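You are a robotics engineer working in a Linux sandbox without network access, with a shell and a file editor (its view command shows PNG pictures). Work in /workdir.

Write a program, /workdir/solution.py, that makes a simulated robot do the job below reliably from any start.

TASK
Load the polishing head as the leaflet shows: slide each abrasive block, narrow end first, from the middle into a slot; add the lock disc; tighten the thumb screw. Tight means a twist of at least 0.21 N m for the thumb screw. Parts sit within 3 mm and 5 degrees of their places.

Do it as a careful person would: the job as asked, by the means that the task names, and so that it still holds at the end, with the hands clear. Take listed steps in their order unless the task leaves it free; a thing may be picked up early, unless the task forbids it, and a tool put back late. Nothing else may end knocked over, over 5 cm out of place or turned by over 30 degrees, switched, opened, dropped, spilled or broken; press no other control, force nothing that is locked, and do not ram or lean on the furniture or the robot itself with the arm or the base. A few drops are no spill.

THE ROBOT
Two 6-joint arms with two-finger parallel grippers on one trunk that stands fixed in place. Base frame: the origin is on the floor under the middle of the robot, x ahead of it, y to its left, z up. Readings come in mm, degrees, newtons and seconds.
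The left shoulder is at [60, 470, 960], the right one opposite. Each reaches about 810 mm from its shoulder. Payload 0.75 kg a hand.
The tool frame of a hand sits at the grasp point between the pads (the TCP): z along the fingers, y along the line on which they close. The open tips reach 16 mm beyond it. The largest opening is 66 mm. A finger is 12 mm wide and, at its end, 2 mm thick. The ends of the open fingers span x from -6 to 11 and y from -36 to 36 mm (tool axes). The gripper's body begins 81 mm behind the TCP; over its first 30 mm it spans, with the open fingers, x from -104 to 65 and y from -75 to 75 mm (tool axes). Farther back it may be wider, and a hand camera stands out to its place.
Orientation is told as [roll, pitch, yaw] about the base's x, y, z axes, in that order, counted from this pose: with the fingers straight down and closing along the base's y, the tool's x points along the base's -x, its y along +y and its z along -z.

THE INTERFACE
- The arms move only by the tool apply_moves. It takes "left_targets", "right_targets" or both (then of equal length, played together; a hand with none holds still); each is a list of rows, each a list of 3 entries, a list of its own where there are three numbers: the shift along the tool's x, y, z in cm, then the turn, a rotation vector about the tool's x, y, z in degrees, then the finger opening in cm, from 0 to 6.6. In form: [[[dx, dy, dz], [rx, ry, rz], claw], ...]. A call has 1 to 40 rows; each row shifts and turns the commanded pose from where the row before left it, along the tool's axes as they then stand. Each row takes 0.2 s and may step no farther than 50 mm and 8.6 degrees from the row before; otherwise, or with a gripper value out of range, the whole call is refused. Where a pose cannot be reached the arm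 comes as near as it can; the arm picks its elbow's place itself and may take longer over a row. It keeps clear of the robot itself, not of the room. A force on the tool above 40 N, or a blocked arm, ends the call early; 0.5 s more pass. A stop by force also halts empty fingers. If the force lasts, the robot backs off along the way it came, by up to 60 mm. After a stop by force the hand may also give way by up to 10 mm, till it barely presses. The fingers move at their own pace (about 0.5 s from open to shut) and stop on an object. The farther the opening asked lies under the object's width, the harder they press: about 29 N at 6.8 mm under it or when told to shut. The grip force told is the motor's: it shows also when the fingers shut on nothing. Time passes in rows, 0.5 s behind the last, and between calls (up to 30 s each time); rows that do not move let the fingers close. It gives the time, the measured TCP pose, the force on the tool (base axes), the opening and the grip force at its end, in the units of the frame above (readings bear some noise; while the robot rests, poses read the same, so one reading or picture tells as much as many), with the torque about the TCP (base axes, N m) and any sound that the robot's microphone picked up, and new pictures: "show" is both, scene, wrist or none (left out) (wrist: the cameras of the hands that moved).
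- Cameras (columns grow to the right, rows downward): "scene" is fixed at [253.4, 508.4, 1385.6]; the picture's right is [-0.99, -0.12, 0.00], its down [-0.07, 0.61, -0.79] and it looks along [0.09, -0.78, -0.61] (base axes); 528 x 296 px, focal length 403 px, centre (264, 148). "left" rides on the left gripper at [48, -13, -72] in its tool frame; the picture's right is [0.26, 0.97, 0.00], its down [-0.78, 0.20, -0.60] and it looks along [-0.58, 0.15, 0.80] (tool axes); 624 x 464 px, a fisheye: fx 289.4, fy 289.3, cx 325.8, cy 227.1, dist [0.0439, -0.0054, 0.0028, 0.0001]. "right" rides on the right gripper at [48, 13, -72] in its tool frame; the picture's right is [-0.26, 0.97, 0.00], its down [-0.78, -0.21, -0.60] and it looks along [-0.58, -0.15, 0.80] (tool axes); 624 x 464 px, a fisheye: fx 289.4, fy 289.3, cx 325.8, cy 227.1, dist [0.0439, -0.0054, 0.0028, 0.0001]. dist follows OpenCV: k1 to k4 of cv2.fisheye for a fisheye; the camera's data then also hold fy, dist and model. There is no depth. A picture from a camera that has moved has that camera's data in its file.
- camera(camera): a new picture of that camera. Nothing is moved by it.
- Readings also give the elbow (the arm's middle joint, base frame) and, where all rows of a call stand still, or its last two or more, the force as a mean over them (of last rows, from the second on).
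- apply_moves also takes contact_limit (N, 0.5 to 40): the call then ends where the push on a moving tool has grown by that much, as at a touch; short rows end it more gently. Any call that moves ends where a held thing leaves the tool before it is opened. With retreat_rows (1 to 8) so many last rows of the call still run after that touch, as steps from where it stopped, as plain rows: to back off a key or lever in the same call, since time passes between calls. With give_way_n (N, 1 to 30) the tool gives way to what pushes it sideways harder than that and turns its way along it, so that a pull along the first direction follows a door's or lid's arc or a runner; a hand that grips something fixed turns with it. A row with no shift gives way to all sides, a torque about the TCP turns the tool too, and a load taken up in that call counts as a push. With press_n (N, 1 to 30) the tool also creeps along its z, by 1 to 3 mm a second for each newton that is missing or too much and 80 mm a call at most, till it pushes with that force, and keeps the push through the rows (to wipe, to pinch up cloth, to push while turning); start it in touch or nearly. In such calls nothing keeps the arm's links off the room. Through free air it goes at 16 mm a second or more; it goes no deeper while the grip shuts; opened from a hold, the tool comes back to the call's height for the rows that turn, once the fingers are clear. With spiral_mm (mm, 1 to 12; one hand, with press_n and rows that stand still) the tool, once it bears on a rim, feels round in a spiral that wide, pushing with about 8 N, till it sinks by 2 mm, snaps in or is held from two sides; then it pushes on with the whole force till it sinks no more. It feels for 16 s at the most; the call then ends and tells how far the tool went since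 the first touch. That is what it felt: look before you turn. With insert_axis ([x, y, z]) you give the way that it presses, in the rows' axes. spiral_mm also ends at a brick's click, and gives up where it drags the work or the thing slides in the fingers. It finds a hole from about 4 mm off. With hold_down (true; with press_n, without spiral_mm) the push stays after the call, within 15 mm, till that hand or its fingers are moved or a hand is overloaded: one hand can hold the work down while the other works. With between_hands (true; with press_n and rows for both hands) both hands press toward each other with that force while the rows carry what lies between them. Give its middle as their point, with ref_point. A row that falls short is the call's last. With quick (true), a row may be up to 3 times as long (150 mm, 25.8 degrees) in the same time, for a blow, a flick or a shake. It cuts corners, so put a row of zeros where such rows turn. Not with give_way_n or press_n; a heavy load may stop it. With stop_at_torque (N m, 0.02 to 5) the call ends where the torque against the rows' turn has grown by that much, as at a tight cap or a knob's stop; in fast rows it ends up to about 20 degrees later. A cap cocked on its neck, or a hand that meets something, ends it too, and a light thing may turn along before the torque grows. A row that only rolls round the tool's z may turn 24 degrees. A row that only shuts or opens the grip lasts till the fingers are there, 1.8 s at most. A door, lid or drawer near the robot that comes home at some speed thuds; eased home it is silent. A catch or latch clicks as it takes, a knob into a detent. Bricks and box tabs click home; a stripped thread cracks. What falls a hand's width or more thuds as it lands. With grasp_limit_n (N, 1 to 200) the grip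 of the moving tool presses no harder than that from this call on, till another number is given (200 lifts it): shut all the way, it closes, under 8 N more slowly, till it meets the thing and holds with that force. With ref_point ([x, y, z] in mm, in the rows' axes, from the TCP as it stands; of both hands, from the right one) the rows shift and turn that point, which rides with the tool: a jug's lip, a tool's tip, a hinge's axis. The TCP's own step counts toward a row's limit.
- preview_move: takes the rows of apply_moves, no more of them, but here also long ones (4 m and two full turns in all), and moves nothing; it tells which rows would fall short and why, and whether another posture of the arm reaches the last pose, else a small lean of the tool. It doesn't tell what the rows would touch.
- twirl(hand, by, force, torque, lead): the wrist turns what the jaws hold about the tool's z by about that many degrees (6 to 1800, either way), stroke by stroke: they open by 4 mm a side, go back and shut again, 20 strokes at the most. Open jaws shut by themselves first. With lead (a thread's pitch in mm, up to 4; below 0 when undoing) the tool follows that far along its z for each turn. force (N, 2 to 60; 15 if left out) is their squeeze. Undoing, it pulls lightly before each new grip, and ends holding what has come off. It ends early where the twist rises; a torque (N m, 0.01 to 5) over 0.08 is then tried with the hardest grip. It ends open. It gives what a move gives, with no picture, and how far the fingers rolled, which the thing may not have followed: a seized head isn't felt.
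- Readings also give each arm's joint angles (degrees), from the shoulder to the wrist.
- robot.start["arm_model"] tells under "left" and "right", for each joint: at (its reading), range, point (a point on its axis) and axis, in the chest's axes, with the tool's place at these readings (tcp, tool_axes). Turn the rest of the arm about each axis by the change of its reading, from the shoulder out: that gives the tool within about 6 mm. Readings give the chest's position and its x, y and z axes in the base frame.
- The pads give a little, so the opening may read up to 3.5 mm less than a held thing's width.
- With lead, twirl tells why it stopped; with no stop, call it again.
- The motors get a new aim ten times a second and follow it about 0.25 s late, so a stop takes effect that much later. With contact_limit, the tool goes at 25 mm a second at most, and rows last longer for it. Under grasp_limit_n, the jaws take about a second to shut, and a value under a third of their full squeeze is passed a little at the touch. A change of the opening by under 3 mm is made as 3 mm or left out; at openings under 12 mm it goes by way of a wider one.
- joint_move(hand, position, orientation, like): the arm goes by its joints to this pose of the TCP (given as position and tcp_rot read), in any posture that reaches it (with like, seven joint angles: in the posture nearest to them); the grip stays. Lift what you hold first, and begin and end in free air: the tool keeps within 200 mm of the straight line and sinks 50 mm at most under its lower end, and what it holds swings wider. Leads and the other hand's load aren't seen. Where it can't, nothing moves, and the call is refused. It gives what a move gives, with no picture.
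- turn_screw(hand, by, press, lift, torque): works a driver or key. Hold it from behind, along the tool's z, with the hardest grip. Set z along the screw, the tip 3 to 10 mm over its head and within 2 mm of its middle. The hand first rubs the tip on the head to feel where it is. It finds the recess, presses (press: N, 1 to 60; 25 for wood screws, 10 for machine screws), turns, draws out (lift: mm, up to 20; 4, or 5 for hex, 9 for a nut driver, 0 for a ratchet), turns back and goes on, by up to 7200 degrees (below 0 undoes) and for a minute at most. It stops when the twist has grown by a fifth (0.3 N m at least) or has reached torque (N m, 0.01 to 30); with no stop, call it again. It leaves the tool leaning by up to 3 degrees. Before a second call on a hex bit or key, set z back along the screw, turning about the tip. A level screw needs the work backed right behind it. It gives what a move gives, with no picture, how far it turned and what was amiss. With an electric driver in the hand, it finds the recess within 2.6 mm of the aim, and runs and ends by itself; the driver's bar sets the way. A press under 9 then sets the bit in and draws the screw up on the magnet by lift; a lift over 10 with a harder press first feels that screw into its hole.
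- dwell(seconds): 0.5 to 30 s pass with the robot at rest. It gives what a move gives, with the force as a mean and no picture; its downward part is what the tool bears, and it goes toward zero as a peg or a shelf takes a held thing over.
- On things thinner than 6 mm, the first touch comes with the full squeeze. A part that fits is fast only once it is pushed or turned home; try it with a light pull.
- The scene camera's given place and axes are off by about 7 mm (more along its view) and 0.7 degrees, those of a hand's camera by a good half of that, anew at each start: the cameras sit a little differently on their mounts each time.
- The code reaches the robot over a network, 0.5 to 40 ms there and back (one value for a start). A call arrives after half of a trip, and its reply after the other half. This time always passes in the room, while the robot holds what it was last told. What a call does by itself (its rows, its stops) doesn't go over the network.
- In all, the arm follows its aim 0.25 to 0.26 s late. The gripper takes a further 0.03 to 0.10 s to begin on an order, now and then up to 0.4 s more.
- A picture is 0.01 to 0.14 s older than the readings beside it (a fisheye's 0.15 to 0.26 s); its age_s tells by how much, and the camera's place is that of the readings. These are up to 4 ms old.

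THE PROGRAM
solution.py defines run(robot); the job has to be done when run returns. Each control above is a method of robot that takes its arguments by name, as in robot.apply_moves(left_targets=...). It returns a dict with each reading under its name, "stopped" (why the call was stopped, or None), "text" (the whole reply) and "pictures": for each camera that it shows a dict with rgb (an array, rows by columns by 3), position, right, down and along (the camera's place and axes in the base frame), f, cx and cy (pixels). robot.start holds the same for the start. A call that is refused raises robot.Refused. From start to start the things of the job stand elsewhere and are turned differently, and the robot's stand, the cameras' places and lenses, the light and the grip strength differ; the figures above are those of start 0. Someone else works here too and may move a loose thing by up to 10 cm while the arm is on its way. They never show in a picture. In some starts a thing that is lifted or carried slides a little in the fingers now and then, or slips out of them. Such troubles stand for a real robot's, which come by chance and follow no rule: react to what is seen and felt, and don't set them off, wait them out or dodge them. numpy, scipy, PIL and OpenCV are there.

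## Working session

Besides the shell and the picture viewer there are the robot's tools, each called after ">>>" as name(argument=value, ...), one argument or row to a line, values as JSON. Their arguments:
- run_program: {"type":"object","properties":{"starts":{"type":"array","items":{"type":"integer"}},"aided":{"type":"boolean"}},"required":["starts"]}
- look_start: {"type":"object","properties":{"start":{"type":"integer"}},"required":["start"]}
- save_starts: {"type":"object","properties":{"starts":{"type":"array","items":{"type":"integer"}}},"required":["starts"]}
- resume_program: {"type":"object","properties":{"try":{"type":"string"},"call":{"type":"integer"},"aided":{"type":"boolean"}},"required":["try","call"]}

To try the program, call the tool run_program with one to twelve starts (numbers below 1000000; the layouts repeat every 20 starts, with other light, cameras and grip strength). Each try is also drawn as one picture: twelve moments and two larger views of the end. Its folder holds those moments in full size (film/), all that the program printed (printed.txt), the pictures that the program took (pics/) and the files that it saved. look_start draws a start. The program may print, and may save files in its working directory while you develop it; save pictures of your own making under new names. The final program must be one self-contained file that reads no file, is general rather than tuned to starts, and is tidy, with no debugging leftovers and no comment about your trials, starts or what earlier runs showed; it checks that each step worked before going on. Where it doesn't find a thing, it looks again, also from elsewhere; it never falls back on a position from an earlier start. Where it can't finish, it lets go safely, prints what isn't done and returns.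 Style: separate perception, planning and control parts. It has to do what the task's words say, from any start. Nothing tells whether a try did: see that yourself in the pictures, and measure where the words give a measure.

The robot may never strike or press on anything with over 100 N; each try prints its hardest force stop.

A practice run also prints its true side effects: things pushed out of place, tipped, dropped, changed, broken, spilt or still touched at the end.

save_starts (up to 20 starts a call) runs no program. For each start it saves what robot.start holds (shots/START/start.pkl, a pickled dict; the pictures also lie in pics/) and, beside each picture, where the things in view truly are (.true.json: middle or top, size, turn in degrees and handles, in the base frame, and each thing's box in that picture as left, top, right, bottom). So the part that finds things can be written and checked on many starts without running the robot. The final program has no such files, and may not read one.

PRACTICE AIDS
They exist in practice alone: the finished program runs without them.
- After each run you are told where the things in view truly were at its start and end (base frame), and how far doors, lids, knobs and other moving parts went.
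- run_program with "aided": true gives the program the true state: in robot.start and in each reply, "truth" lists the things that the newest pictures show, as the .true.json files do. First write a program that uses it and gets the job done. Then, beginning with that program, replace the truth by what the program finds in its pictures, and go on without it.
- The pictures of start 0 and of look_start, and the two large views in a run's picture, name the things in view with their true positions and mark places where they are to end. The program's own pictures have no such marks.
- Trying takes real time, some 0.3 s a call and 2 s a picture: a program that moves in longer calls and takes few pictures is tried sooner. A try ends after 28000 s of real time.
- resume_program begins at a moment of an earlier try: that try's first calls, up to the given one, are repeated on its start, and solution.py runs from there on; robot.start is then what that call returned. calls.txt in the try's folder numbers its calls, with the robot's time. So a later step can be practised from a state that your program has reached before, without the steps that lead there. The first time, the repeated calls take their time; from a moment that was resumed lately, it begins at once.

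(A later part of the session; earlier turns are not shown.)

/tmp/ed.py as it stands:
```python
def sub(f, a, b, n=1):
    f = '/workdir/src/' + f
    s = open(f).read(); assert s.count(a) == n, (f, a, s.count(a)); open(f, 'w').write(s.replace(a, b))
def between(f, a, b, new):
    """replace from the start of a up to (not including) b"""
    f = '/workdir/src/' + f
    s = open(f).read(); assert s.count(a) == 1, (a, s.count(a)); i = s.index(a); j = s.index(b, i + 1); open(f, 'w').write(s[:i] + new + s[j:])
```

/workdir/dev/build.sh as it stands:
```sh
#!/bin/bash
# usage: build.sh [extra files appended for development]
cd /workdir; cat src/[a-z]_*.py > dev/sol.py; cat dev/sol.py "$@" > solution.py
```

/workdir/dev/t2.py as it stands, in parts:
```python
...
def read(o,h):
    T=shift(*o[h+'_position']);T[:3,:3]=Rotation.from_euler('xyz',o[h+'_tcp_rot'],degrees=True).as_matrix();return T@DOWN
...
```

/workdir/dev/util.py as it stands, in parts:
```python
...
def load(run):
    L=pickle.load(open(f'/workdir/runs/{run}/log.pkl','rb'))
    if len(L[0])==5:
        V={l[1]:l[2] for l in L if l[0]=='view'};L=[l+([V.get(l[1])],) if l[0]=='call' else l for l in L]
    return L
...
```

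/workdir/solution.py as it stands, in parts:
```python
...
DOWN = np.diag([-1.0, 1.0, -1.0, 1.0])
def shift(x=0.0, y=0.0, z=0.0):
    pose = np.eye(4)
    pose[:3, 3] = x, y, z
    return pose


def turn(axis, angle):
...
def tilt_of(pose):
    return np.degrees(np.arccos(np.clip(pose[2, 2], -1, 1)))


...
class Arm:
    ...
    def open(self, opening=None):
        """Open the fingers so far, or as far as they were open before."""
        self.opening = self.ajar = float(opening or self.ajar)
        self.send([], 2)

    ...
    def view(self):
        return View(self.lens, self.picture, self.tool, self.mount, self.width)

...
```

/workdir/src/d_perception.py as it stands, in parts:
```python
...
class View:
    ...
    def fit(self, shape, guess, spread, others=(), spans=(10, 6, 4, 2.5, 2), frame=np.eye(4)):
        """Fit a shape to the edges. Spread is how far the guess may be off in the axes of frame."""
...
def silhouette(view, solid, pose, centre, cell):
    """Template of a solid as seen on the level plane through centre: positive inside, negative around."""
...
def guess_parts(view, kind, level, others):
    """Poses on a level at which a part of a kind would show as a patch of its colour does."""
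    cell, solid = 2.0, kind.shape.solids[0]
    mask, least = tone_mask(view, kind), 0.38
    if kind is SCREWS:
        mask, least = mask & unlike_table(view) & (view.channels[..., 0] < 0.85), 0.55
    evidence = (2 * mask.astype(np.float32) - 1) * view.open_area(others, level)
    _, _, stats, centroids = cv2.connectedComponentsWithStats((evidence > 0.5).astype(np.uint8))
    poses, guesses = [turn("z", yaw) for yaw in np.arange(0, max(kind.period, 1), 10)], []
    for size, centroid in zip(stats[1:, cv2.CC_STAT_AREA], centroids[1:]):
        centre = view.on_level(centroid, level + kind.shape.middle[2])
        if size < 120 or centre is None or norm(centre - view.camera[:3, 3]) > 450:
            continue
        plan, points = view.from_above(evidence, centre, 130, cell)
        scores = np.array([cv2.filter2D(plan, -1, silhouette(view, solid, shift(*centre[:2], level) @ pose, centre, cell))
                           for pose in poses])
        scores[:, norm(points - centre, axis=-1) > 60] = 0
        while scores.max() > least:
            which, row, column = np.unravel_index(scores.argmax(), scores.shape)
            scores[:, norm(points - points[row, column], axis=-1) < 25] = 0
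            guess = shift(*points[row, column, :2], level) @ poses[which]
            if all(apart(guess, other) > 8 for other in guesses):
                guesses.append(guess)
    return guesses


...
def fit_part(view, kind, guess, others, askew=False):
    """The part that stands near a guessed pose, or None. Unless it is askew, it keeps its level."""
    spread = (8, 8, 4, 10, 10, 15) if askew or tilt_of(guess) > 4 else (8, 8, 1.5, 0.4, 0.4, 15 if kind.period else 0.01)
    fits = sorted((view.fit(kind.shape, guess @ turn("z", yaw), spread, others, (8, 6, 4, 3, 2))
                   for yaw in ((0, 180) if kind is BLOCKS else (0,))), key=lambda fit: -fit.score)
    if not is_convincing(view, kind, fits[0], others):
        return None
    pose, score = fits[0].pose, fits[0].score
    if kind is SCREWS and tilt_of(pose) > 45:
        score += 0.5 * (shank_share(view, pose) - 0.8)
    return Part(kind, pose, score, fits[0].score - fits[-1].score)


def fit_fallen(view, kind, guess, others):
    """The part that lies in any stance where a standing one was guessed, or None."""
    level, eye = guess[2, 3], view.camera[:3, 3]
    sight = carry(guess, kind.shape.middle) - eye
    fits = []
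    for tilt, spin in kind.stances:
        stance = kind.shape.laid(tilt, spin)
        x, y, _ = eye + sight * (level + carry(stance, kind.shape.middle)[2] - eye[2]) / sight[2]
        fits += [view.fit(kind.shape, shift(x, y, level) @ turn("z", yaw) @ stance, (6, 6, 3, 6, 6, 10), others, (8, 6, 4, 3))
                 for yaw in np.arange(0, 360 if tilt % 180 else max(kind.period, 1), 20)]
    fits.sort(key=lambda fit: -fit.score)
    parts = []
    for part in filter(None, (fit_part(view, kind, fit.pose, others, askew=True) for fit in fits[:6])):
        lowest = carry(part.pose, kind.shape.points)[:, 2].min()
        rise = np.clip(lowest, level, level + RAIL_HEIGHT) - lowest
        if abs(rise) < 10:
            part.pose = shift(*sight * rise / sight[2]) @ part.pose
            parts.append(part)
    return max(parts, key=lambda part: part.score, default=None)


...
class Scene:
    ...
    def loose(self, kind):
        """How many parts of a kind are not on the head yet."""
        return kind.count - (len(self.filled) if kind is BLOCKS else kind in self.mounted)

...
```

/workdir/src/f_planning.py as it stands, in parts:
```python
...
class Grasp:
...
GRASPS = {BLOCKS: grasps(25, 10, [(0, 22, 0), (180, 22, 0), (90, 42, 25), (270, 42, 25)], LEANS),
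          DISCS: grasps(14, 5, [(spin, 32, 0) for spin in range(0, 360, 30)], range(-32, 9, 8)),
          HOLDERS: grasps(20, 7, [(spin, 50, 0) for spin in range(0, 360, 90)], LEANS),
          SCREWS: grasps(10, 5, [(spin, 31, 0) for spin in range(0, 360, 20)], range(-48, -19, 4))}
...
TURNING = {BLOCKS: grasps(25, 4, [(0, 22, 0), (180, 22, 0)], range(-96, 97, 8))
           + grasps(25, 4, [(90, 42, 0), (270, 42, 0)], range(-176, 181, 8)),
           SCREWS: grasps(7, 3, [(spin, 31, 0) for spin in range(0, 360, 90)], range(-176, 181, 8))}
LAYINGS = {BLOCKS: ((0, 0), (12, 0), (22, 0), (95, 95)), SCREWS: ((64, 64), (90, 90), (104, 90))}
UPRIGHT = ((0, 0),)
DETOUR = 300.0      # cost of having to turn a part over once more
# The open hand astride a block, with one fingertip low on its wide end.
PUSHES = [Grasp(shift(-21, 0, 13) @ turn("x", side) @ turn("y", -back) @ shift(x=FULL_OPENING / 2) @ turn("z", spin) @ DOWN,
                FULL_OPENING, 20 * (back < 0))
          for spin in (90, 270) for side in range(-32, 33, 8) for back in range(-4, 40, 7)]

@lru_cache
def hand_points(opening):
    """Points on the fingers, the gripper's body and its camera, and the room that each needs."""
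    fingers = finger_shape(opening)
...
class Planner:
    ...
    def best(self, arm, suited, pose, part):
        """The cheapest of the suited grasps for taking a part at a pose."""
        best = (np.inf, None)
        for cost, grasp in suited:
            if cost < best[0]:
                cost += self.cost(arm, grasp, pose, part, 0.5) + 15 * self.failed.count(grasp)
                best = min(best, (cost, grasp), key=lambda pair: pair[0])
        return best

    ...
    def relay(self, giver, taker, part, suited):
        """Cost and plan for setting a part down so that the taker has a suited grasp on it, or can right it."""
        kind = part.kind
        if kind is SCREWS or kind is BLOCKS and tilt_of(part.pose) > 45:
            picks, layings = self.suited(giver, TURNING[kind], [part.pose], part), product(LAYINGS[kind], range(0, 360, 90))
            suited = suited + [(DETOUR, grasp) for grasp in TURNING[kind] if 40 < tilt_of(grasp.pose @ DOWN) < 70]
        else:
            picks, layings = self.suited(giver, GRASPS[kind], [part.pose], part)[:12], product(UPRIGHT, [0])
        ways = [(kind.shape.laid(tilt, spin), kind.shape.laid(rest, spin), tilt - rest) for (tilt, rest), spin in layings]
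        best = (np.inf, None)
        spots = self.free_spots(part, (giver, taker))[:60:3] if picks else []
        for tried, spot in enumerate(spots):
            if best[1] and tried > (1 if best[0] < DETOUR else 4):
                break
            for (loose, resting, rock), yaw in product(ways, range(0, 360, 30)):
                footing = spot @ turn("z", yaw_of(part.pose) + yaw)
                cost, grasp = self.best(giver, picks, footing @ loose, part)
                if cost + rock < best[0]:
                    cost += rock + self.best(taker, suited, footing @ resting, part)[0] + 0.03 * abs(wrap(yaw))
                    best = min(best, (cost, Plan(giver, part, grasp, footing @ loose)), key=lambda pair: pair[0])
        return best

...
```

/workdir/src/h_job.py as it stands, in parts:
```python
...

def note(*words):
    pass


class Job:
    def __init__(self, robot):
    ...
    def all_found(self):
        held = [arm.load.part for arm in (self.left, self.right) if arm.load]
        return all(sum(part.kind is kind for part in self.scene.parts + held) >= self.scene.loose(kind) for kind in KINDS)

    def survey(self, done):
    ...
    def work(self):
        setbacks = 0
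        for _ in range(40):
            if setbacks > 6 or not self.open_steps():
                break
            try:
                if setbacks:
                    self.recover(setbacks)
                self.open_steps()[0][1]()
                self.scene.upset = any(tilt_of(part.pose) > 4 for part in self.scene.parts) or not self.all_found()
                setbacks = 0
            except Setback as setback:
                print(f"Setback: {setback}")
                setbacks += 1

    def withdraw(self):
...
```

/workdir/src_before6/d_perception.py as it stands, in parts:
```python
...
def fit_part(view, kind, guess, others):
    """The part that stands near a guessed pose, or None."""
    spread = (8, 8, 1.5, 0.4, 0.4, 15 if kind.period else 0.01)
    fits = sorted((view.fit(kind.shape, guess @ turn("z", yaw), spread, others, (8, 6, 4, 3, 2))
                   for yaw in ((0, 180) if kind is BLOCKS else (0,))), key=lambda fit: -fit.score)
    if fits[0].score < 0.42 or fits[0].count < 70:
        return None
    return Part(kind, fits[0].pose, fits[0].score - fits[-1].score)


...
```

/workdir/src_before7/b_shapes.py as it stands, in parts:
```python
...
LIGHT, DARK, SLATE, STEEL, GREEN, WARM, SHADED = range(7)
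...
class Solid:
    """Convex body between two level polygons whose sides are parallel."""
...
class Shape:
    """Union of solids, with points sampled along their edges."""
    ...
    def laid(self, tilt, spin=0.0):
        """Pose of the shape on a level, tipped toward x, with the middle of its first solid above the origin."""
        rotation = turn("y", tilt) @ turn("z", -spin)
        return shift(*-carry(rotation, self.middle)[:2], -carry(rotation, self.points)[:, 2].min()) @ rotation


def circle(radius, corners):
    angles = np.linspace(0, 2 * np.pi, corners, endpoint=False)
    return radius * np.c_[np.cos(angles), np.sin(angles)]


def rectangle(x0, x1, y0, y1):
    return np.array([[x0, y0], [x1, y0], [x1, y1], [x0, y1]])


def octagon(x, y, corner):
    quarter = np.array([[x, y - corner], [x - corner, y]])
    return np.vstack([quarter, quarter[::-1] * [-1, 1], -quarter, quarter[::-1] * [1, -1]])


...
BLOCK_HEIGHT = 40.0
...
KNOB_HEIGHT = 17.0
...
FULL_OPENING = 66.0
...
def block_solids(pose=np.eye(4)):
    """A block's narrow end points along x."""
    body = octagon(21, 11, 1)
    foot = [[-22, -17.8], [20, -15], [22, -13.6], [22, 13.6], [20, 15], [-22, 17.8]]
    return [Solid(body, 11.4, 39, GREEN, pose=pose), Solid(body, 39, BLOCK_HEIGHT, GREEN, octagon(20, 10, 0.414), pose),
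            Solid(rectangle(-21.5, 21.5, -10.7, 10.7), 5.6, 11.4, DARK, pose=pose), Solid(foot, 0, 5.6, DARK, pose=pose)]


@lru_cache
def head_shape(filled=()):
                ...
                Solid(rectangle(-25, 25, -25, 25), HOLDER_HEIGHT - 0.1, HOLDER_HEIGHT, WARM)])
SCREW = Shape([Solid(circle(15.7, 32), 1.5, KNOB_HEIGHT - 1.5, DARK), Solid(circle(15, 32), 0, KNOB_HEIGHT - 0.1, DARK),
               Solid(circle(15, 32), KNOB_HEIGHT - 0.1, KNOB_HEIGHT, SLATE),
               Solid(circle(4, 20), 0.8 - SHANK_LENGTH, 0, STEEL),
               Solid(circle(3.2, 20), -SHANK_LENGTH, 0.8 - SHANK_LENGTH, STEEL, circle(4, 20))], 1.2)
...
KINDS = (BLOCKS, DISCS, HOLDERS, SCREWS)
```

```bash
cd /tmp; cat > e9.py <<'E'
from ed import *
between('b_shapes.py', '    return [Solid(body, 11.4, 39, GREEN', '\n\n@lru_cache', '''    return [Solid(body, 11.4, 39, GREEN, pose=pose),
            Solid(body, 39, BLOCK_HEIGHT, GREEN, octagon(20, 10, 0.414), pose),
            Solid(rectangle(-21.5, 21.5, -10.7, 10.7), 5.6, 11.4, DARK, pose=pose),
            Solid(foot, 0, 5.6, DARK, pose=pose)]
''')
between('b_shapes.py', 'SCREW = Shape(', '               Solid(circle(15, 32), KNOB_HEIGHT - 0.1, KNOB_HEIGHT', '''SCREW = Shape([Solid(circle(15.7, 32), 1.5, KNOB_HEIGHT - 1.5, DARK),
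               Solid(circle(15, 32), 0, KNOB_HEIGHT - 0.1, DARK),
''')
sub('d_perception.py', '''        scores = np.array([cv2.filter2D(plan, -1, silhouette(view, solid, shift(*centre[:2], level) @ pose, centre, cell))
                           for pose in poses])
''', '''        templates = [silhouette(view, solid, shift(*centre[:2], level) @ pose, centre, cell) for pose in poses]
        scores = np.array([cv2.filter2D(plan, -1, template) for template in templates])
''')
sub('d_perception.py', '''    spread = (8, 8, 4, 10, 10, 15) if askew or tilt_of(guess) > 4 else (8, 8, 1.5, 0.4, 0.4, 15 if kind.period else 0.01)
''', '''    spread = (8, 8, 1.5, 0.4, 0.4, 15 if kind.period else 0.01)
    if askew or tilt_of(guess) > 4:
        spread = (8, 8, 4, 10, 10, 15)
''')
sub('d_perception.py', '''        fits += [view.fit(kind.shape, shift(x, y, level) @ turn("z", yaw) @ stance, (6, 6, 3, 6, 6, 10), others, (8, 6, 4, 3))
                 for yaw in np.arange(0, 360 if tilt % 180 else max(kind.period, 1), 20)]
''', '''        for yaw in np.arange(0, 360 if tilt % 180 else max(kind.period, 1), 20):
            pose = shift(x, y, level) @ turn("z", yaw) @ stance
            fits.append(view.fit(kind.shape, pose, (6, 6, 3, 6, 6, 10), others, (8, 6, 4, 3)))
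''')
sub('f_planning.py', '''PUSHES = [Grasp(shift(-21, 0, 13) @ turn("x", side) @ turn("y", -back) @ shift(x=FULL_OPENING / 2) @ turn("z", spin) @ DOWN,
                FULL_OPENING, 20 * (back < 0))''', '''PUSHES = [Grasp(shift(-21, 0, 13) @ turn("x", side) @ turn("y", -back) @ shift(x=FULL_OPENING / 2)
                @ turn("z", spin) @ DOWN, FULL_OPENING, 20 * (back < 0))''')
between('f_planning.py', '            picks, layings = self.suited(giver, TURNING[kind]', '        best = (np.inf, None)\n        spots', '''            picks = self.suited(giver, TURNING[kind], [part.pose], part)
            layings = product(LAYINGS[kind], range(0, 360, 90))
            suited = suited + [(DETOUR, grasp) for grasp in TURNING[kind] if 40 < tilt_of(grasp.pose @ DOWN) < 70]
        else:
            picks = self.suited(giver, GRASPS[kind], [part.pose], part)[:12]
            layings = product(UPRIGHT, [0])
        ways = [(kind.shape.laid(tilt, spin), kind.shape.laid(rest, spin), tilt - rest)
                for (tilt, rest), spin in layings]
''')
sub('h_job.py', '''        held = [arm.load.part for arm in (self.left, self.right) if arm.load]
        return all(sum(part.kind is kind for part in self.scene.parts + held) >= self.scene.loose(kind) for kind in KINDS)
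''', '''        parts = self.scene.parts + [arm.load.part for arm in (self.left, self.right) if arm.load]
        return all(sum(part.kind is kind for part in parts) >= self.scene.loose(kind) for kind in KINDS)
''')
sub('h_job.py', '''            except Setback as setback:
                print(f"Setback: {setback}")
                setbacks += 1
''', '''            except (Setback, ValueError) as setback:    # a fit that breaks down raises a ValueError
                print(f"Setback: {setback}")
                setbacks += 1
''')
E
python e9.py; cd /workdir; cat > dev/final.sh <<'E'
#!/bin/bash
# plain build without the development notes
cd /workdir; cat src/[a-z]_*.py | python -c "
import sys,re
s=sys.stdin.read()
s=s.replace('def note(*words):\n    pass\n\n\n','')
s=re.sub(r'(?m)^ *note\(.*\n','',s)
open('solution.py','w').write(s)"
E
chmod +x dev/final.sh; dev/final.sh; python -m pyflakes solution.py 2>&1 | head; python -c "import ast;ast.parse(open('solution.py').read())"; awk 'length > 120 {print FILENAME": "FNR": "length}' solution.py; wc solution.py
python - <<'E'
import ast,re,collections
s=open('/workdir/solution.py').read()
t=ast.parse(s)
names=collections.Counter(re.findall(r'\w+',s))
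for n in ast.walk(t):
    if isinstance(n,(ast.FunctionDef,ast.ClassDef)) and names[n.name]<2: print('unused def',n.name)
    if isinstance(n,ast.Name) and isinstance(n.ctx,ast.Store) and names[n.id]<2: print('unused',n.id)
    if isinstance(n,ast.Attribute) and isinstance(n.ctx,ast.Store) and names[n.attr]<2: print('unused attr',n.attr)
for f in ast.walk(t):
    if isinstance(f,ast.FunctionDef):
        st={n.id for n in ast.walk(f) if isinstance(n,ast.Name) and isinstance(n.ctx,ast.Store)}|{a.arg for a in f.args.args}
        ld={n.id for n in ast.walk(f) if isinstance(n,ast.Name) and isinstance(n.ctx,ast.Load)}
        u=st-ld-{'_','self'}
        if u: print(f.name,u)
E
```

```text
python3.13: No module named pyflakes
 1852 10453 87716 solution.py
```

```bash
cd /workdir; cp -r src src_before8; dev/build.sh dev/dbg.py; python -c "import solution"
```

```text
(no output)
```

>>> run_program(
  starts=[22,23,24,25,26,27,35,36,50,53,54,49],
)

```text
start 22: the program ran to its end; ended at 1051 s after 509 calls; force stops 0; side effects: none; picture: runs/043_start22/film.png
truly, at the start (base frame, mm): abrasive block middle [362.0, 127.0, 740.0], turned -89.0 degrees; abrasive block middle [361.0, 49.0, 740.0], turned -108.0 degrees; abrasive block middle [369.0, -110.0, 740.0], turned -97.0 degrees; abrasive block middle [377.0, -226.0, 740.0], turned -9.0 degrees; abrasive block middle [329.0, -292.0, 740.0], turned -74.0 degrees; abrasive block middle [488.0, -338.0, 740.0], turned -143.0 degrees; lock disc middle [455.0, 5.0, 729.0], turned -92.0 degrees; thumb screw middle [448.0, 103.0, 744.0], turned -90.0 degrees; screw holder middle [448.0, 103.0, 734.0], turned -87.0 degrees; polishing head middle [525.0, -160.0, 746.0], turned -90.0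 degrees; laid stone strip middle [603.0, 52.0, 728.0], turned 44.0 degrees; laid stone strip middle [605.0, 157.0, 728.0], turned 44.0 degrees; laid stone strip middle [616.0, 104.0, 728.0], turned -46.0 degrees; laid stone strip middle [627.0, 51.0, 728.0], turned 44.0 degrees; laid stone strip middle [629.0, 156.0, 728.0], turned 44.0 degrees; laid stone strip middle [618.0, 209.0, 728.0], turned -46.0 degrees
truly, at the end (base frame, mm): abrasive block middle [467.0, -193.0, 784.0], turned -150.0 degrees; abrasive block middle [583.0, -127.0, 784.0], turned 30.0 degrees; abrasive block middle [526.0, -94.0, 784.0], turned 90.0 degrees; abrasive block middle [583.0, -193.0, 784.0], turned -30.0 degrees; abrasive block middle [525.0, -226.0, 784.0], turned -90.0 degrees; abrasive block middle [467.0, -127.0, 784.0], turned 150.0 degrees; lock disc middle [525.0, -160.0, 773.0], turned 177.0 degrees; thumb screw middle [525.0, -160.0, 779.0], turned 104.0 degrees; broken stone strip middle [583.0, 428.0, 724.0], turned -28.0 degrees; polishing head middle [525.0, -160.0, 746.0], turned -90.0 degrees; screw holder middle [446.0, 100.0, 734.0], turned -87.0 degrees; laid stone strip middle [621.0, 314.0, 728.0], turned -46.0 degrees; laid stone strip middle [608.0, 262.0, 728.0], turned 44.0 degrees
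calls 509 robot time 1051.2 cpu 49

start 23: the program ran to its end; ended at 985 s after 478 calls; force stops 0; side effects: none; picture: runs/043_start23/film.png
truly, at the start (base frame, mm): abrasive block middle [299.0, 6.0, 740.0], turned -107.0 degrees; abrasive block middle [277.0, -69.0, 740.0], turned -96.0 degrees; abrasive block middle [333.0, -115.0, 740.0], turned -85.0 degrees; abrasive block middle [336.0, -228.0, 740.0], turned -175.0 degrees; abrasive block middle [387.0, -359.0, 740.0], turned -19.0 degrees; abrasive block middle [488.0, -365.0, 740.0], turned -21.0 degrees; lock disc middle [413.0, -40.0, 729.0], turned -88.0 degrees; thumb screw middle [388.0, 85.0, 744.0], turned -68.0 degrees; screw holder middle [388.0, 85.0, 734.0], turned -65.0 degrees; laid stone strip middle [553.0, 2.0, 728.0], turned 44.0 degrees; polishing head middle [475.0, -210.0, 746.0], turned -90.0 degrees; laid stone strip middle [566.0, 54.0, 728.0], turned -46.0 degrees; laid stone strip middle [555.0, 107.0, 728.0], turned 44.0 degrees; laid stone strip middle [577.0, 1.0, 728.0], turned 44.0 degrees; laid stone strip middle [590.0, 53.0, 728.0], turned -46.0 degrees; laid stone strip middle [579.0, 106.0, 728.0], turned 44.0 degrees
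truly, at the end (base frame, mm): abrasive block middle [417.0, -177.0, 784.0], turned 150.0 degrees; abrasive block middle [417.0, -243.0, 784.0], turned -150.0 degrees; abrasive block middle [475.0, -277.0, 784.0], turned -90.0 degrees; abrasive block middle [475.0, -144.0, 784.0], turned 90.0 degrees; abrasive block middle [532.0, -243.0, 784.0], turned -30.0 degrees; abrasive block middle [532.0, -176.0, 784.0], turned 30.0 degrees; lock disc middle [475.0, -210.0, 773.0], turned -57.0 degrees; thumb screw middle [475.0, -210.0, 779.0], turned 138.0 degrees; polishing head middle [475.0, -210.0, 746.0], turned -90.0 degrees; laid stone strip middle [571.0, 264.0, 728.0], turned -46.0 degrees; screw holder middle [388.0, 84.0, 734.0], turned -65.0 degrees; laid stone strip middle [558.0, 212.0, 728.0], turned 44.0 degrees; laid stone strip middle [595.0, 264.0, 728.0], turned -46.0 degrees; laid stone strip middle [581.0, 212.0, 728.0], turned 44.0 degrees; nail brush middle [645.0, 405.0, 737.0], turned -98.0 degrees
calls 478 robot time 985.2 cpu 46

start 24: the program ran to its end; ended at 1055 s after 521 calls; force stops 0; side effects: none; picture: runs/043_start24/film.png
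truly, at the start (base frame, mm): abrasive block middle [246.0, 141.0, 740.0], turned -67.0 degrees; abrasive block middle [242.0, 66.0, 740.0], turned 47.0 degrees; abrasive block middle [262.0, -98.0, 740.0], turned -96.0 degrees; abrasive block middle [246.0, -190.0, 740.0], turned 14.0 degrees; abrasive block middle [243.0, -272.0, 740.0], turned 138.0 degrees; abrasive block middle [370.0, -299.0, 740.0], turned -17.0 degrees; lock disc middle [358.0, 50.0, 729.0], turned -90.0 degrees; thumb screw middle [345.0, 158.0, 744.0], turned -86.0 degrees; polishing head middle [425.0, -110.0, 746.0], turned -90.0 degrees; screw holder middle [345.0, 158.0, 734.0], turned -83.0 degrees; leaflet middle [681.0, -147.0, 853.0], turned -90.0 degrees; laid stone strip middle [503.0, 102.0, 728.0], turned 44.0 degrees; laid stone strip middle [527.0, 101.0, 728.0], turned 44.0 degrees; laid stone strip middle [516.0, 154.0, 728.0], turned -46.0 degrees; laid stone strip middle [551.0, 101.0, 728.0], turned 44.0 degrees; laid stone strip middle [505.0, 207.0, 728.0], turned 44.0 degrees
truly, at the end (base frame, mm): abrasive block middle [367.0, -143.0, 784.0], turned -150.0 degrees; abrasive block middle [482.0, -76.0, 784.0], turned 30.0 degrees; abrasive block middle [368.0, -76.0, 784.0], turned 150.0 degrees; abrasive block middle [425.0, -44.0, 784.0], turned 90.0 degrees; abrasive block middle [483.0, -143.0, 784.0], turned -30.0 degrees; abrasive block middle [425.0, -177.0, 784.0], turned -90.0 degrees; lock disc middle [425.0, -110.0, 773.0], turned 0.0 degrees; thumb screw middle [425.0, -110.0, 779.0], turned 4.0 degrees; broken stone strip middle [483.0, 478.0, 724.0], turned -28.0 degrees; screw holder middle [345.0, 159.0, 734.0], turned -83.0 degrees; laid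 stone strip middle [521.0, 364.0, 728.0], turned -46.0 degrees; laid stone strip middle [508.0, 312.0, 728.0], turned 44.0 degrees; laid stone strip middle [531.0, 312.0, 728.0], turned 44.0 degrees; laid stone strip middle [545.0, 364.0, 728.0], turned -46.0 degrees; laid stone strip middle [518.0, 259.0, 728.0], turned -46.0 degrees; laid stone strip middle [555.0, 311.0, 728.0], turned 44.0 degrees
  #285 STOP stopped in row 8 (right hand): the held thing left the tool; the commanded pose is now the measured one
285 !! the right arm was stopped: stopped in row 8 (right hand): the held thing left the tool; the commanded pose is now the measured one
Setback: the right arm was stopped: stopped in row 8 (right hand): the held thing left the tool; the commanded pose is now the measured one
calls 521 robot time 1054.5 cpu 49

start 25: the program ran to its end; ended at 1314 s after 668 calls; force stops 0; side effects: none; picture: runs/043_start25/film.png
truly, at the start (base frame, mm): abrasive block middle [393.0, 186.0, 740.0], turned -69.0 degrees; abrasive block middle [360.0, 100.0, 740.0], turned 29.0 degrees; abrasive block middle [373.0, -9.0, 740.0], turned 3.0 degrees; abrasive block middle [330.0, -74.0, 740.0], turned -82.0 degrees; abrasive block middle [346.0, -269.0, 740.0], turned 156.0 degrees; abrasive block middle [364.0, -192.0, 740.0], turned -54.0 degrees; lock disc middle [462.0, 55.0, 729.0], turned -83.0 degrees; thumb screw middle [472.0, 181.0, 744.0], turned -78.0 degrees; screw holder middle [472.0, 181.0, 734.0], turned -75.0 degrees; polishing head middle [525.0, -110.0, 746.0], turned -90.0 degrees; laid stone strip middle [603.0, 102.0, 728.0], turned 44.0 degrees; laid stone strip middle [605.0, 207.0, 728.0], turned 44.0 degrees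; laid stone strip middle [616.0, 154.0, 728.0], turned -46.0 degrees; laid stone strip middle [627.0, 101.0, 728.0], turned 44.0 degrees; laid stone strip middle [629.0, 206.0, 728.0], turned 44.0 degrees; laid stone strip middle [640.0, 153.0, 728.0], turned -46.0 degrees
truly, at the end (base frame, mm): abrasive block middle [467.0, -143.0, 784.0], turned -150.0 degrees; abrasive block middle [582.0, -76.0, 784.0], turned 30.0 degrees; abrasive block middle [525.0, -44.0, 784.0], turned 90.0 degrees; abrasive block middle [468.0, -76.0, 784.0], turned 150.0 degrees; abrasive block middle [526.0, -177.0, 784.0], turned -90.0 degrees; lock disc middle [525.0, -110.0, 773.0], turned -111.0 degrees; thumb screw middle [525.0, -110.0, 779.0], turned -88.0 degrees; screw holder middle [472.0, 180.0, 734.0], turned -75.0 degrees; broken stone strip middle [583.0, 478.0, 724.0], turned -28.0 degrees; laid stone strip middle [608.0, 312.0, 728.0], turned 44.0 degrees; laid stone strip middle [621.0, 364.0, 728.0], turned -46.0 degrees
calls 668 robot time 1314.3 cpu 59

start 26: the program ran to its end; ended at 987 s after 472 calls; force stops 0; side effects: none; picture: runs/043_start26/film.png
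truly, at the start (base frame, mm): abrasive block middle [255.0, 56.0, 740.0], turned -105.0 degrees; abrasive block middle [236.0, -20.0, 740.0], turned -108.0 degrees; abrasive block middle [274.0, -99.0, 740.0], turned -97.0 degrees; abrasive block middle [259.0, -206.0, 740.0], turned 164.0 degrees; abrasive block middle [268.0, -309.0, 740.0], turned 59.0 degrees; abrasive block middle [426.0, -325.0, 740.0], turned 155.0 degrees; lock disc middle [358.0, 0.0, 729.0], turned -90.0 degrees; thumb screw middle [344.0, 113.0, 744.0], turned -71.0 degrees; screw holder middle [344.0, 113.0, 734.0], turned -68.0 degrees; laid stone strip middle [503.0, 52.0, 728.0], turned 44.0 degrees; laid stone strip middle [527.0, 51.0, 728.0], turned 44.0 degrees; laid stone strip middle [516.0, 104.0, 728.0], turned -46.0 degrees; polishing head middle [425.0, -160.0, 746.0], turned -90.0 degrees; laid stone strip middle [505.0, 157.0, 728.0], turned 44.0 degrees; laid stone strip middle [540.0, 104.0, 728.0], turned -46.0 degrees; laid stone strip middle [551.0, 51.0, 728.0], turned 44.0 degrees
truly, at the end (base frame, mm): abrasive block middle [482.0, -126.0, 784.0], turned 30.0 degrees; abrasive block middle [367.0, -193.0, 784.0], turned -150.0 degrees; abrasive block middle [483.0, -193.0, 784.0], turned -30.0 degrees; abrasive block middle [426.0, -226.0, 784.0], turned -90.0 degrees; abrasive block middle [367.0, -127.0, 784.0], turned 150.0 degrees; abrasive block middle [425.0, -94.0, 784.0], turned 90.0 degrees; lock disc middle [425.0, -160.0, 773.0], turned 1.0 degrees; thumb screw middle [425.0, -160.0, 779.0], turned 157.0 degrees; broken stone strip middle [483.0, 429.0, 724.0], turned -28.0 degrees; laid stone strip middle [521.0, 315.0, 728.0], turned -46.0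 degrees; laid stone strip middle [508.0, 262.0, 728.0], turned 44.0 degrees; polishing head middle [425.0, -160.0, 746.0], turned -90.0 degrees; laid stone strip middle [544.0, 314.0, 728.0], turned -46.0 degrees; laid stone strip middle [531.0, 262.0, 728.0], turned 44.0 degrees; screw holder middle [343.0, 113.0, 734.0], turned -68.0 degrees; laid stone strip middle [568.0, 314.0, 728.0], turned -46.0 degrees
calls 472 robot time 987.1 cpu 49

start 27: the program ran to its end; ended at 1057 s after 508 calls; force stops 0; side effects: none; picture: runs/043_start27/film.png
truly, at the start (base frame, mm): abrasive block middle [457.0, 163.0, 740.0], turned -97.0 degrees; abrasive block middle [371.0, -17.0, 740.0], turned 47.0 degrees; abrasive block middle [356.0, -108.0, 740.0], turned -68.0 degrees; abrasive block middle [360.0, -174.0, 740.0], turned -88.0 degrees; abrasive block middle [349.0, -310.0, 740.0], turned -145.0 degrees; abrasive block middle [530.0, -326.0, 740.0], turned 51.0 degrees; lock disc middle [480.0, 4.0, 729.0], turned -87.0 degrees; thumb screw middle [447.0, 93.0, 744.0], turned -93.0 degrees; screw holder middle [447.0, 93.0, 734.0], turned -90.0 degrees; polishing head middle [525.0, -160.0, 746.0], turned -90.0 degrees; laid stone strip middle [603.0, 52.0, 728.0], turned 44.0 degrees; laid stone strip middle [605.0, 157.0, 728.0], turned 44.0 degrees; laid stone strip middle [616.0, 104.0, 728.0], turned -46.0 degrees; laid stone strip middle [627.0, 51.0, 728.0], turned 44.0 degrees; laid stone strip middle [629.0, 157.0, 728.0], turned 44.0 degrees; laid stone strip middle [640.0, 104.0, 728.0], turned -46.0 degrees
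truly, at the end (base frame, mm): abrasive block middle [468.0, -192.0, 784.0], turned -150.0 degrees; abrasive block middle [583.0, -127.0, 784.0], turned 30.0 degrees; abrasive block middle [468.0, -126.0, 784.0], turned 150.0 degrees; abrasive block middle [583.0, -193.0, 784.0], turned -30.0 degrees; abrasive block middle [526.0, -226.0, 784.0], turned -90.0 degrees; abrasive block middle [526.0, -93.0, 784.0], turned 90.0 degrees; lock disc middle [525.0, -160.0, 773.0], turned 5.0 degrees; thumb screw middle [525.0, -160.0, 779.0], turned -157.0 degrees; polishing head middle [525.0, -160.0, 746.0], turned -90.0 degrees; screw holder middle [446.0, 91.0, 734.0], turned -89.0 degrees; laid stone strip middle [621.0, 315.0, 728.0], turned -46.0 degrees
calls 508 robot time 1057.0 cpu 49

start 35: the program ran to its end; ended at 1013 s after 493 calls; force stops 0; side effects: none; picture: runs/043_start35/film.png
truly, at the start (base frame, mm): abrasive block middle [357.0, 106.0, 740.0], turned -48.0 degrees; abrasive block middle [357.0, -12.0, 740.0], turned -14.0 degrees; abrasive block middle [360.0, -81.0, 740.0], turned -14.0 degrees; abrasive block middle [343.0, -148.0, 740.0], turned 9.0 degrees; abrasive block middle [352.0, -236.0, 740.0], turned 116.0 degrees; abrasive block middle [569.0, -305.0, 740.0], turned 2.0 degrees; lock disc middle [467.0, 1.0, 729.0], turned -93.0 degrees; thumb screw middle [457.0, 118.0, 744.0], turned -94.0 degrees; polishing head middle [525.0, -160.0, 746.0], turned -90.0 degrees; screw holder middle [457.0, 118.0, 734.0], turned -91.0 degrees
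truly, at the end (base frame, mm): abrasive block middle [468.0, -194.0, 784.0], turned -150.0 degrees; abrasive block middle [583.0, -193.0, 784.0], turned -30.0 degrees; abrasive block middle [526.0, -94.0, 784.0], turned 90.0 degrees; abrasive block middle [525.0, -226.0, 784.0], turned -90.0 degrees; abrasive block middle [468.0, -127.0, 784.0], turned 150.0 degrees; abrasive block middle [583.0, -127.0, 784.0], turned 30.0 degrees; lock disc middle [525.0, -160.0, 773.0], turned -127.0 degrees; thumb screw middle [525.0, -160.0, 779.0], turned -113.0 degrees; broken stone strip middle [583.0, 428.0, 724.0], turned -28.0 degrees; polishing head middle [525.0, -160.0, 746.0], turned -90.0 degrees; screw holder middle [457.0, 118.0, 734.0], turned -91.0 degrees; laid stone strip middle [621.0, 314.0, 728.0], turned -46.0 degrees
calls 493 robot time 1012.6 cpu 48

start 36: the program ran to its end; ended at 1069 s after 522 calls; force stops 0; side effects: none; picture: runs/043_start36/film.png
truly, at the start (base frame, mm): abrasive block middle [350.0, 116.0, 740.0], turned -67.0 degrees; abrasive block middle [350.0, 46.0, 740.0], turned 39.0 degrees; abrasive block middle [381.0, -52.0, 740.0], turned -79.0 degrees; abrasive block middle [384.0, -143.0, 740.0], turned -63.0 degrees; abrasive block middle [339.0, -259.0, 740.0], turned 2.0 degrees; abrasive block middle [429.0, -318.0, 740.0], turned 140.0 degrees; lock disc middle [482.0, 4.0, 729.0], turned -93.0 degrees; thumb screw middle [490.0, 96.0, 744.0], turned -79.0 degrees; polishing head middle [525.0, -160.0, 746.0], turned -90.0 degrees; screw holder middle [490.0, 96.0, 734.0], turned -76.0 degrees; laid stone strip middle [603.0, 52.0, 728.0], turned 44.0 degrees; laid stone strip middle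 [616.0, 104.0, 728.0], turned -46.0 degrees; laid stone strip middle [605.0, 157.0, 728.0], turned 44.0 degrees; laid stone strip middle [627.0, 51.0, 728.0], turned 44.0 degrees; laid stone strip middle [640.0, 103.0, 728.0], turned -46.0 degrees; laid stone strip middle [629.0, 156.0, 728.0], turned 44.0 degrees
truly, at the end (base frame, mm): abrasive block middle [467.0, -193.0, 784.0], turned -150.0 degrees; abrasive block middle [583.0, -127.0, 784.0], turned 30.0 degrees; abrasive block middle [468.0, -127.0, 784.0], turned 149.0 degrees; abrasive block middle [583.0, -193.0, 784.0], turned -30.0 degrees; abrasive block middle [524.0, -227.0, 784.0], turned -90.0 degrees; abrasive block middle [526.0, -94.0, 784.0], turned 90.0 degrees; lock disc middle [524.0, -160.0, 773.0], turned 106.0 degrees; thumb screw middle [525.0, -160.0, 779.0], turned -82.0 degrees; polishing head middle [525.0, -160.0, 746.0], turned -90.0 degrees; laid stone strip middle [621.0, 314.0, 728.0], turned -46.0 degrees; laid stone strip middle [608.0, 262.0, 728.0], turned 44.0 degrees
calls 522 robot time 1069.2 cpu 54

start 50: the program ran to its end; ended at 1754 s after 890 calls; force stops 3, the hardest at 40 N; side effects: none; picture: runs/043_start50/film.png
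truly, at the start (base frame, mm): abrasive block middle [438.0, 180.0, 740.0], turned -106.0 degrees; abrasive block middle [405.0, 25.0, 740.0], turned -96.0 degrees; abrasive block middle [389.0, -70.0, 740.0], turned -89.0 degrees; abrasive block middle [422.0, -136.0, 740.0], turned -98.0 degrees; abrasive block middle [509.0, -260.0, 740.0], turned 159.0 degrees; abrasive block middle [647.0, -276.0, 740.0], turned 130.0 degrees; lock disc middle [515.0, 56.0, 729.0], turned -166.0 degrees; thumb screw middle [547.0, 195.0, 744.0], turned -108.0 degrees; screw holder middle [547.0, 195.0, 734.0], turned -105.0 degrees; polishing head middle [575.0, -110.0, 746.0], turned -90.0 degrees; laid stone strip middle [653.0, 102.0, 728.0], turned 44.0 degrees
truly, at the end (base frame, mm): abrasive block middle [518.0, -144.0, 784.0], turned -150.0 degrees; abrasive block middle [576.0, -176.0, 784.0], turned -90.0 degrees; abrasive block middle [576.0, -44.0, 784.0], turned 90.0 degrees; abrasive block middle [633.0, -143.0, 784.0], turned -30.0 degrees; abrasive block middle [518.0, -77.0, 784.0], turned 149.0 degrees; abrasive block middle [633.0, -76.0, 784.0], turned 30.0 degrees; lock disc middle [575.0, -109.0, 773.0], turned 142.0 degrees; thumb screw middle [575.0, -110.0, 779.0], turned -78.0 degrees; screw holder middle [547.0, 195.0, 734.0], turned -105.0 degrees
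  #368 STOP stopped in row 4 (right hand): the force on the tool passed its limit at 40 N (the readings are from after the stop); the commanded pose is now the measured one
368 !! the right arm was stopped: stopped in row 4 (right hand): the force on the tool passed its limit at 40 N (the readings are from after the stop); the commanded pose is now the measured one
Setback: the right arm was stopped: stopped in row 4 (right hand): the force on the tool passed its limit at 40 N (the readings are from after the stop); the commanded pose is now the measured one
371 !! the part lies in the fingers so that its place is out of reach
Setback: the part lies in the fingers so that its place is out of reach
  #398 STOP stopped in row 9 (right hand): the force on the tool passed its limit at 40 N (the readings are from after the stop); the commanded pose is now the measured one
398 !! the right arm was stopped: stopped in row 9 (right hand): the force on the tool passed its limit at 40 N (the readings are from after the stop); the commanded pose is now the measured one
Setback: the right arm was stopped: stopped in row 9 (right hand): the force on the tool passed its limit at 40 N (the readings are from after the stop); the commanded pose is now the measured one
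401 !! the part lies in the fingers so that its place is out of reach
Setback: the part lies in the fingers so that its place is out of reach
  #464 STOP stopped in row 4 (right hand): the force on the tool passed its limit at 40 N (the readings are from after the stop); the commanded pose is now the measured one
464 !! the right arm was stopped: stopped in row 4 (right hand): the force on the tool passed its limit at 40 N (the readings are from after the stop); the commanded pose is now the measured one
Setback: the right arm was stopped: stopped in row 4 (right hand): the force on the tool passed its limit at 40 N (the readings are from after the stop); the commanded pose is now the measured one
467 !! the part lies in the fingers so that its place is out of reach
Setback: the part lies in the fingers so that its place is out of reach
calls 890 robot time 1754.0 cpu 107

start 53: the program ran to its end; ended at 1194 s after 572 calls; force stops 0; side effects: none; picture: runs/043_start53/film.png
truly, at the start (base frame, mm): abrasive block middle [367.0, 95.0, 740.0], turned -70.0 degrees; abrasive block middle [333.0, 20.0, 740.0], turned 22.0 degrees; abrasive block middle [359.0, -124.0, 740.0], turned -89.0 degrees; abrasive block middle [329.0, -195.0, 740.0], turned -165.0 degrees; abrasive block middle [370.0, -291.0, 740.0], turned 29.0 degrees; abrasive block middle [480.0, -323.0, 740.0], turned 14.0 degrees; lock disc middle [458.0, 0.0, 729.0], turned -90.0 degrees; thumb screw middle [473.0, 139.0, 744.0], turned -83.0 degrees; screw holder middle [473.0, 139.0, 734.0], turned -80.0 degrees; laid stone strip middle [603.0, 52.0, 728.0], turned 44.0 degrees; polishing head middle [525.0, -160.0, 746.0], turned -90.0 degrees; laid stone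 strip middle [616.0, 104.0, 728.0], turned -46.0 degrees; laid stone strip middle [605.0, 157.0, 728.0], turned 44.0 degrees; laid stone strip middle [627.0, 51.0, 728.0], turned 44.0 degrees; laid stone strip middle [640.0, 103.0, 728.0], turned -46.0 degrees; laid stone strip middle [629.0, 156.0, 728.0], turned 44.0 degrees
truly, at the end (base frame, mm): abrasive block middle [468.0, -194.0, 784.0], turned -150.0 degrees; abrasive block middle [583.0, -193.0, 784.0], turned -30.0 degrees; abrasive block middle [525.0, -226.0, 784.0], turned -90.0 degrees; abrasive block middle [582.0, -126.0, 784.0], turned 30.0 degrees; abrasive block middle [467.0, -127.0, 784.0], turned 150.0 degrees; abrasive block middle [526.0, -94.0, 784.0], turned 90.0 degrees; lock disc middle [525.0, -160.0, 773.0], turned 171.0 degrees; thumb screw middle [525.0, -160.0, 779.0], turned -69.0 degrees; broken stone strip middle [583.0, 428.0, 724.0], turned -28.0 degrees; polishing head middle [525.0, -160.0, 746.0], turned -90.0 degrees; screw holder middle [475.0, 137.0, 734.0], turned -80.0 degrees; laid stone strip middle [621.0, 314.0, 728.0], turned -46.0 degrees
calls 572 robot time 1193.8 cpu 74

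start 54: the program ran to its end; ended at 1173 s after 578 calls; force stops 0; side effects: none; picture: runs/043_start54/film.png
truly, at the start (base frame, mm): abrasive block middle [361.0, 152.0, 740.0], turned -76.0 degrees; abrasive block middle [351.0, 76.0, 740.0], turned 126.0 degrees; abrasive block middle [354.0, -28.0, 740.0], turned -123.0 degrees; abrasive block middle [384.0, -114.0, 740.0], turned -99.0 degrees; abrasive block middle [346.0, -284.0, 740.0], turned -113.0 degrees; abrasive block middle [460.0, -256.0, 740.0], turned -102.0 degrees; lock disc middle [458.0, 50.0, 729.0], turned -90.0 degrees; thumb screw middle [443.0, 156.0, 744.0], turned -68.0 degrees; polishing head middle [525.0, -110.0, 746.0], turned -90.0 degrees; screw holder middle [443.0, 156.0, 734.0], turned -65.0 degrees
truly, at the end (base frame, mm): abrasive block middle [467.0, -143.0, 784.0], turned -150.0 degrees; abrasive block middle [582.0, -76.0, 784.0], turned 30.0 degrees; abrasive block middle [468.0, -76.0, 784.0], turned 150.0 degrees; abrasive block middle [583.0, -143.0, 784.0], turned -30.0 degrees; abrasive block middle [526.0, -44.0, 784.0], turned 90.0 degrees; abrasive block middle [525.0, -176.0, 784.0], turned -90.0 degrees; lock disc middle [526.0, -109.0, 773.0], turned -122.0 degrees; thumb screw middle [525.0, -110.0, 779.0], turned -161.0 degrees; screw holder middle [443.0, 156.0, 734.0], turned -65.0 degrees; broken stone strip middle [583.0, 478.0, 724.0], turned -28.0 degrees
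calls 578 robot time 1172.7 cpu 59

start 49: the program ran to its end; ended at 975 s after 457 calls; force stops 0; side effects: none; picture: runs/043_start49/film.png
truly, at the start (base frame, mm): abrasive block middle [288.0, 96.0, 740.0], turned -74.0 degrees; abrasive block middle [305.0, 14.0, 740.0], turned -33.0 degrees; abrasive block middle [285.0, -85.0, 740.0], turned -99.0 degrees; abrasive block middle [332.0, -183.0, 740.0], turned -13.0 degrees; abrasive block middle [295.0, -277.0, 740.0], turned 9.0 degrees; abrasive block middle [341.0, -336.0, 740.0], turned -7.0 degrees; lock disc middle [415.0, 5.0, 729.0], turned -82.0 degrees; thumb screw middle [400.0, 124.0, 744.0], turned -105.0 degrees; screw holder middle [400.0, 124.0, 734.0], turned -102.0 degrees; laid stone strip middle [553.0, 52.0, 728.0], turned 44.0 degrees; polishing head middle [475.0, -160.0, 746.0], turned -90.0 degrees; laid stone strip middle [555.0, 157.0, 728.0], turned 44.0 degrees; laid stone strip middle [566.0, 104.0, 728.0], turned -46.0 degrees; laid stone strip middle [577.0, 51.0, 728.0], turned 44.0 degrees; laid stone strip middle [579.0, 156.0, 728.0], turned 44.0 degrees; laid stone strip middle [590.0, 103.0, 728.0], turned -46.0 degrees
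truly, at the end (base frame, mm): abrasive block middle [418.0, -194.0, 784.0], turned -150.0 degrees; abrasive block middle [532.0, -126.0, 784.0], turned 30.0 degrees; abrasive block middle [476.0, -226.0, 784.0], turned -90.0 degrees; abrasive block middle [533.0, -193.0, 784.0], turned -30.0 degrees; abrasive block middle [475.0, -94.0, 784.0], turned 90.0 degrees; abrasive block middle [417.0, -127.0, 784.0], turned 150.0 degrees; lock disc middle [475.0, -160.0, 773.0], turned 130.0 degrees; thumb screw middle [475.0, -160.0, 779.0], turned -167.0 degrees; screw holder middle [400.0, 124.0, 734.0], turned -102.0 degrees; polishing head middle [475.0, -160.0, 746.0], turned -90.0 degrees; laid stone strip middle [571.0, 314.0, 728.0], turned -46.0 degrees; laid stone strip middle [558.0, 262.0, 728.0], turned 44.0 degrees; laid stone strip middle [595.0, 314.0, 728.0], turned -46.0 degrees; laid stone strip middle [581.0, 262.0, 728.0], turned 44.0 degrees; laid stone strip middle [568.0, 209.0, 728.0], turned -46.0 degrees; laid stone strip middle [618.0, 313.0, 728.0], turned -46.0 degrees
calls 457 robot time 975.2 cpu 55
```

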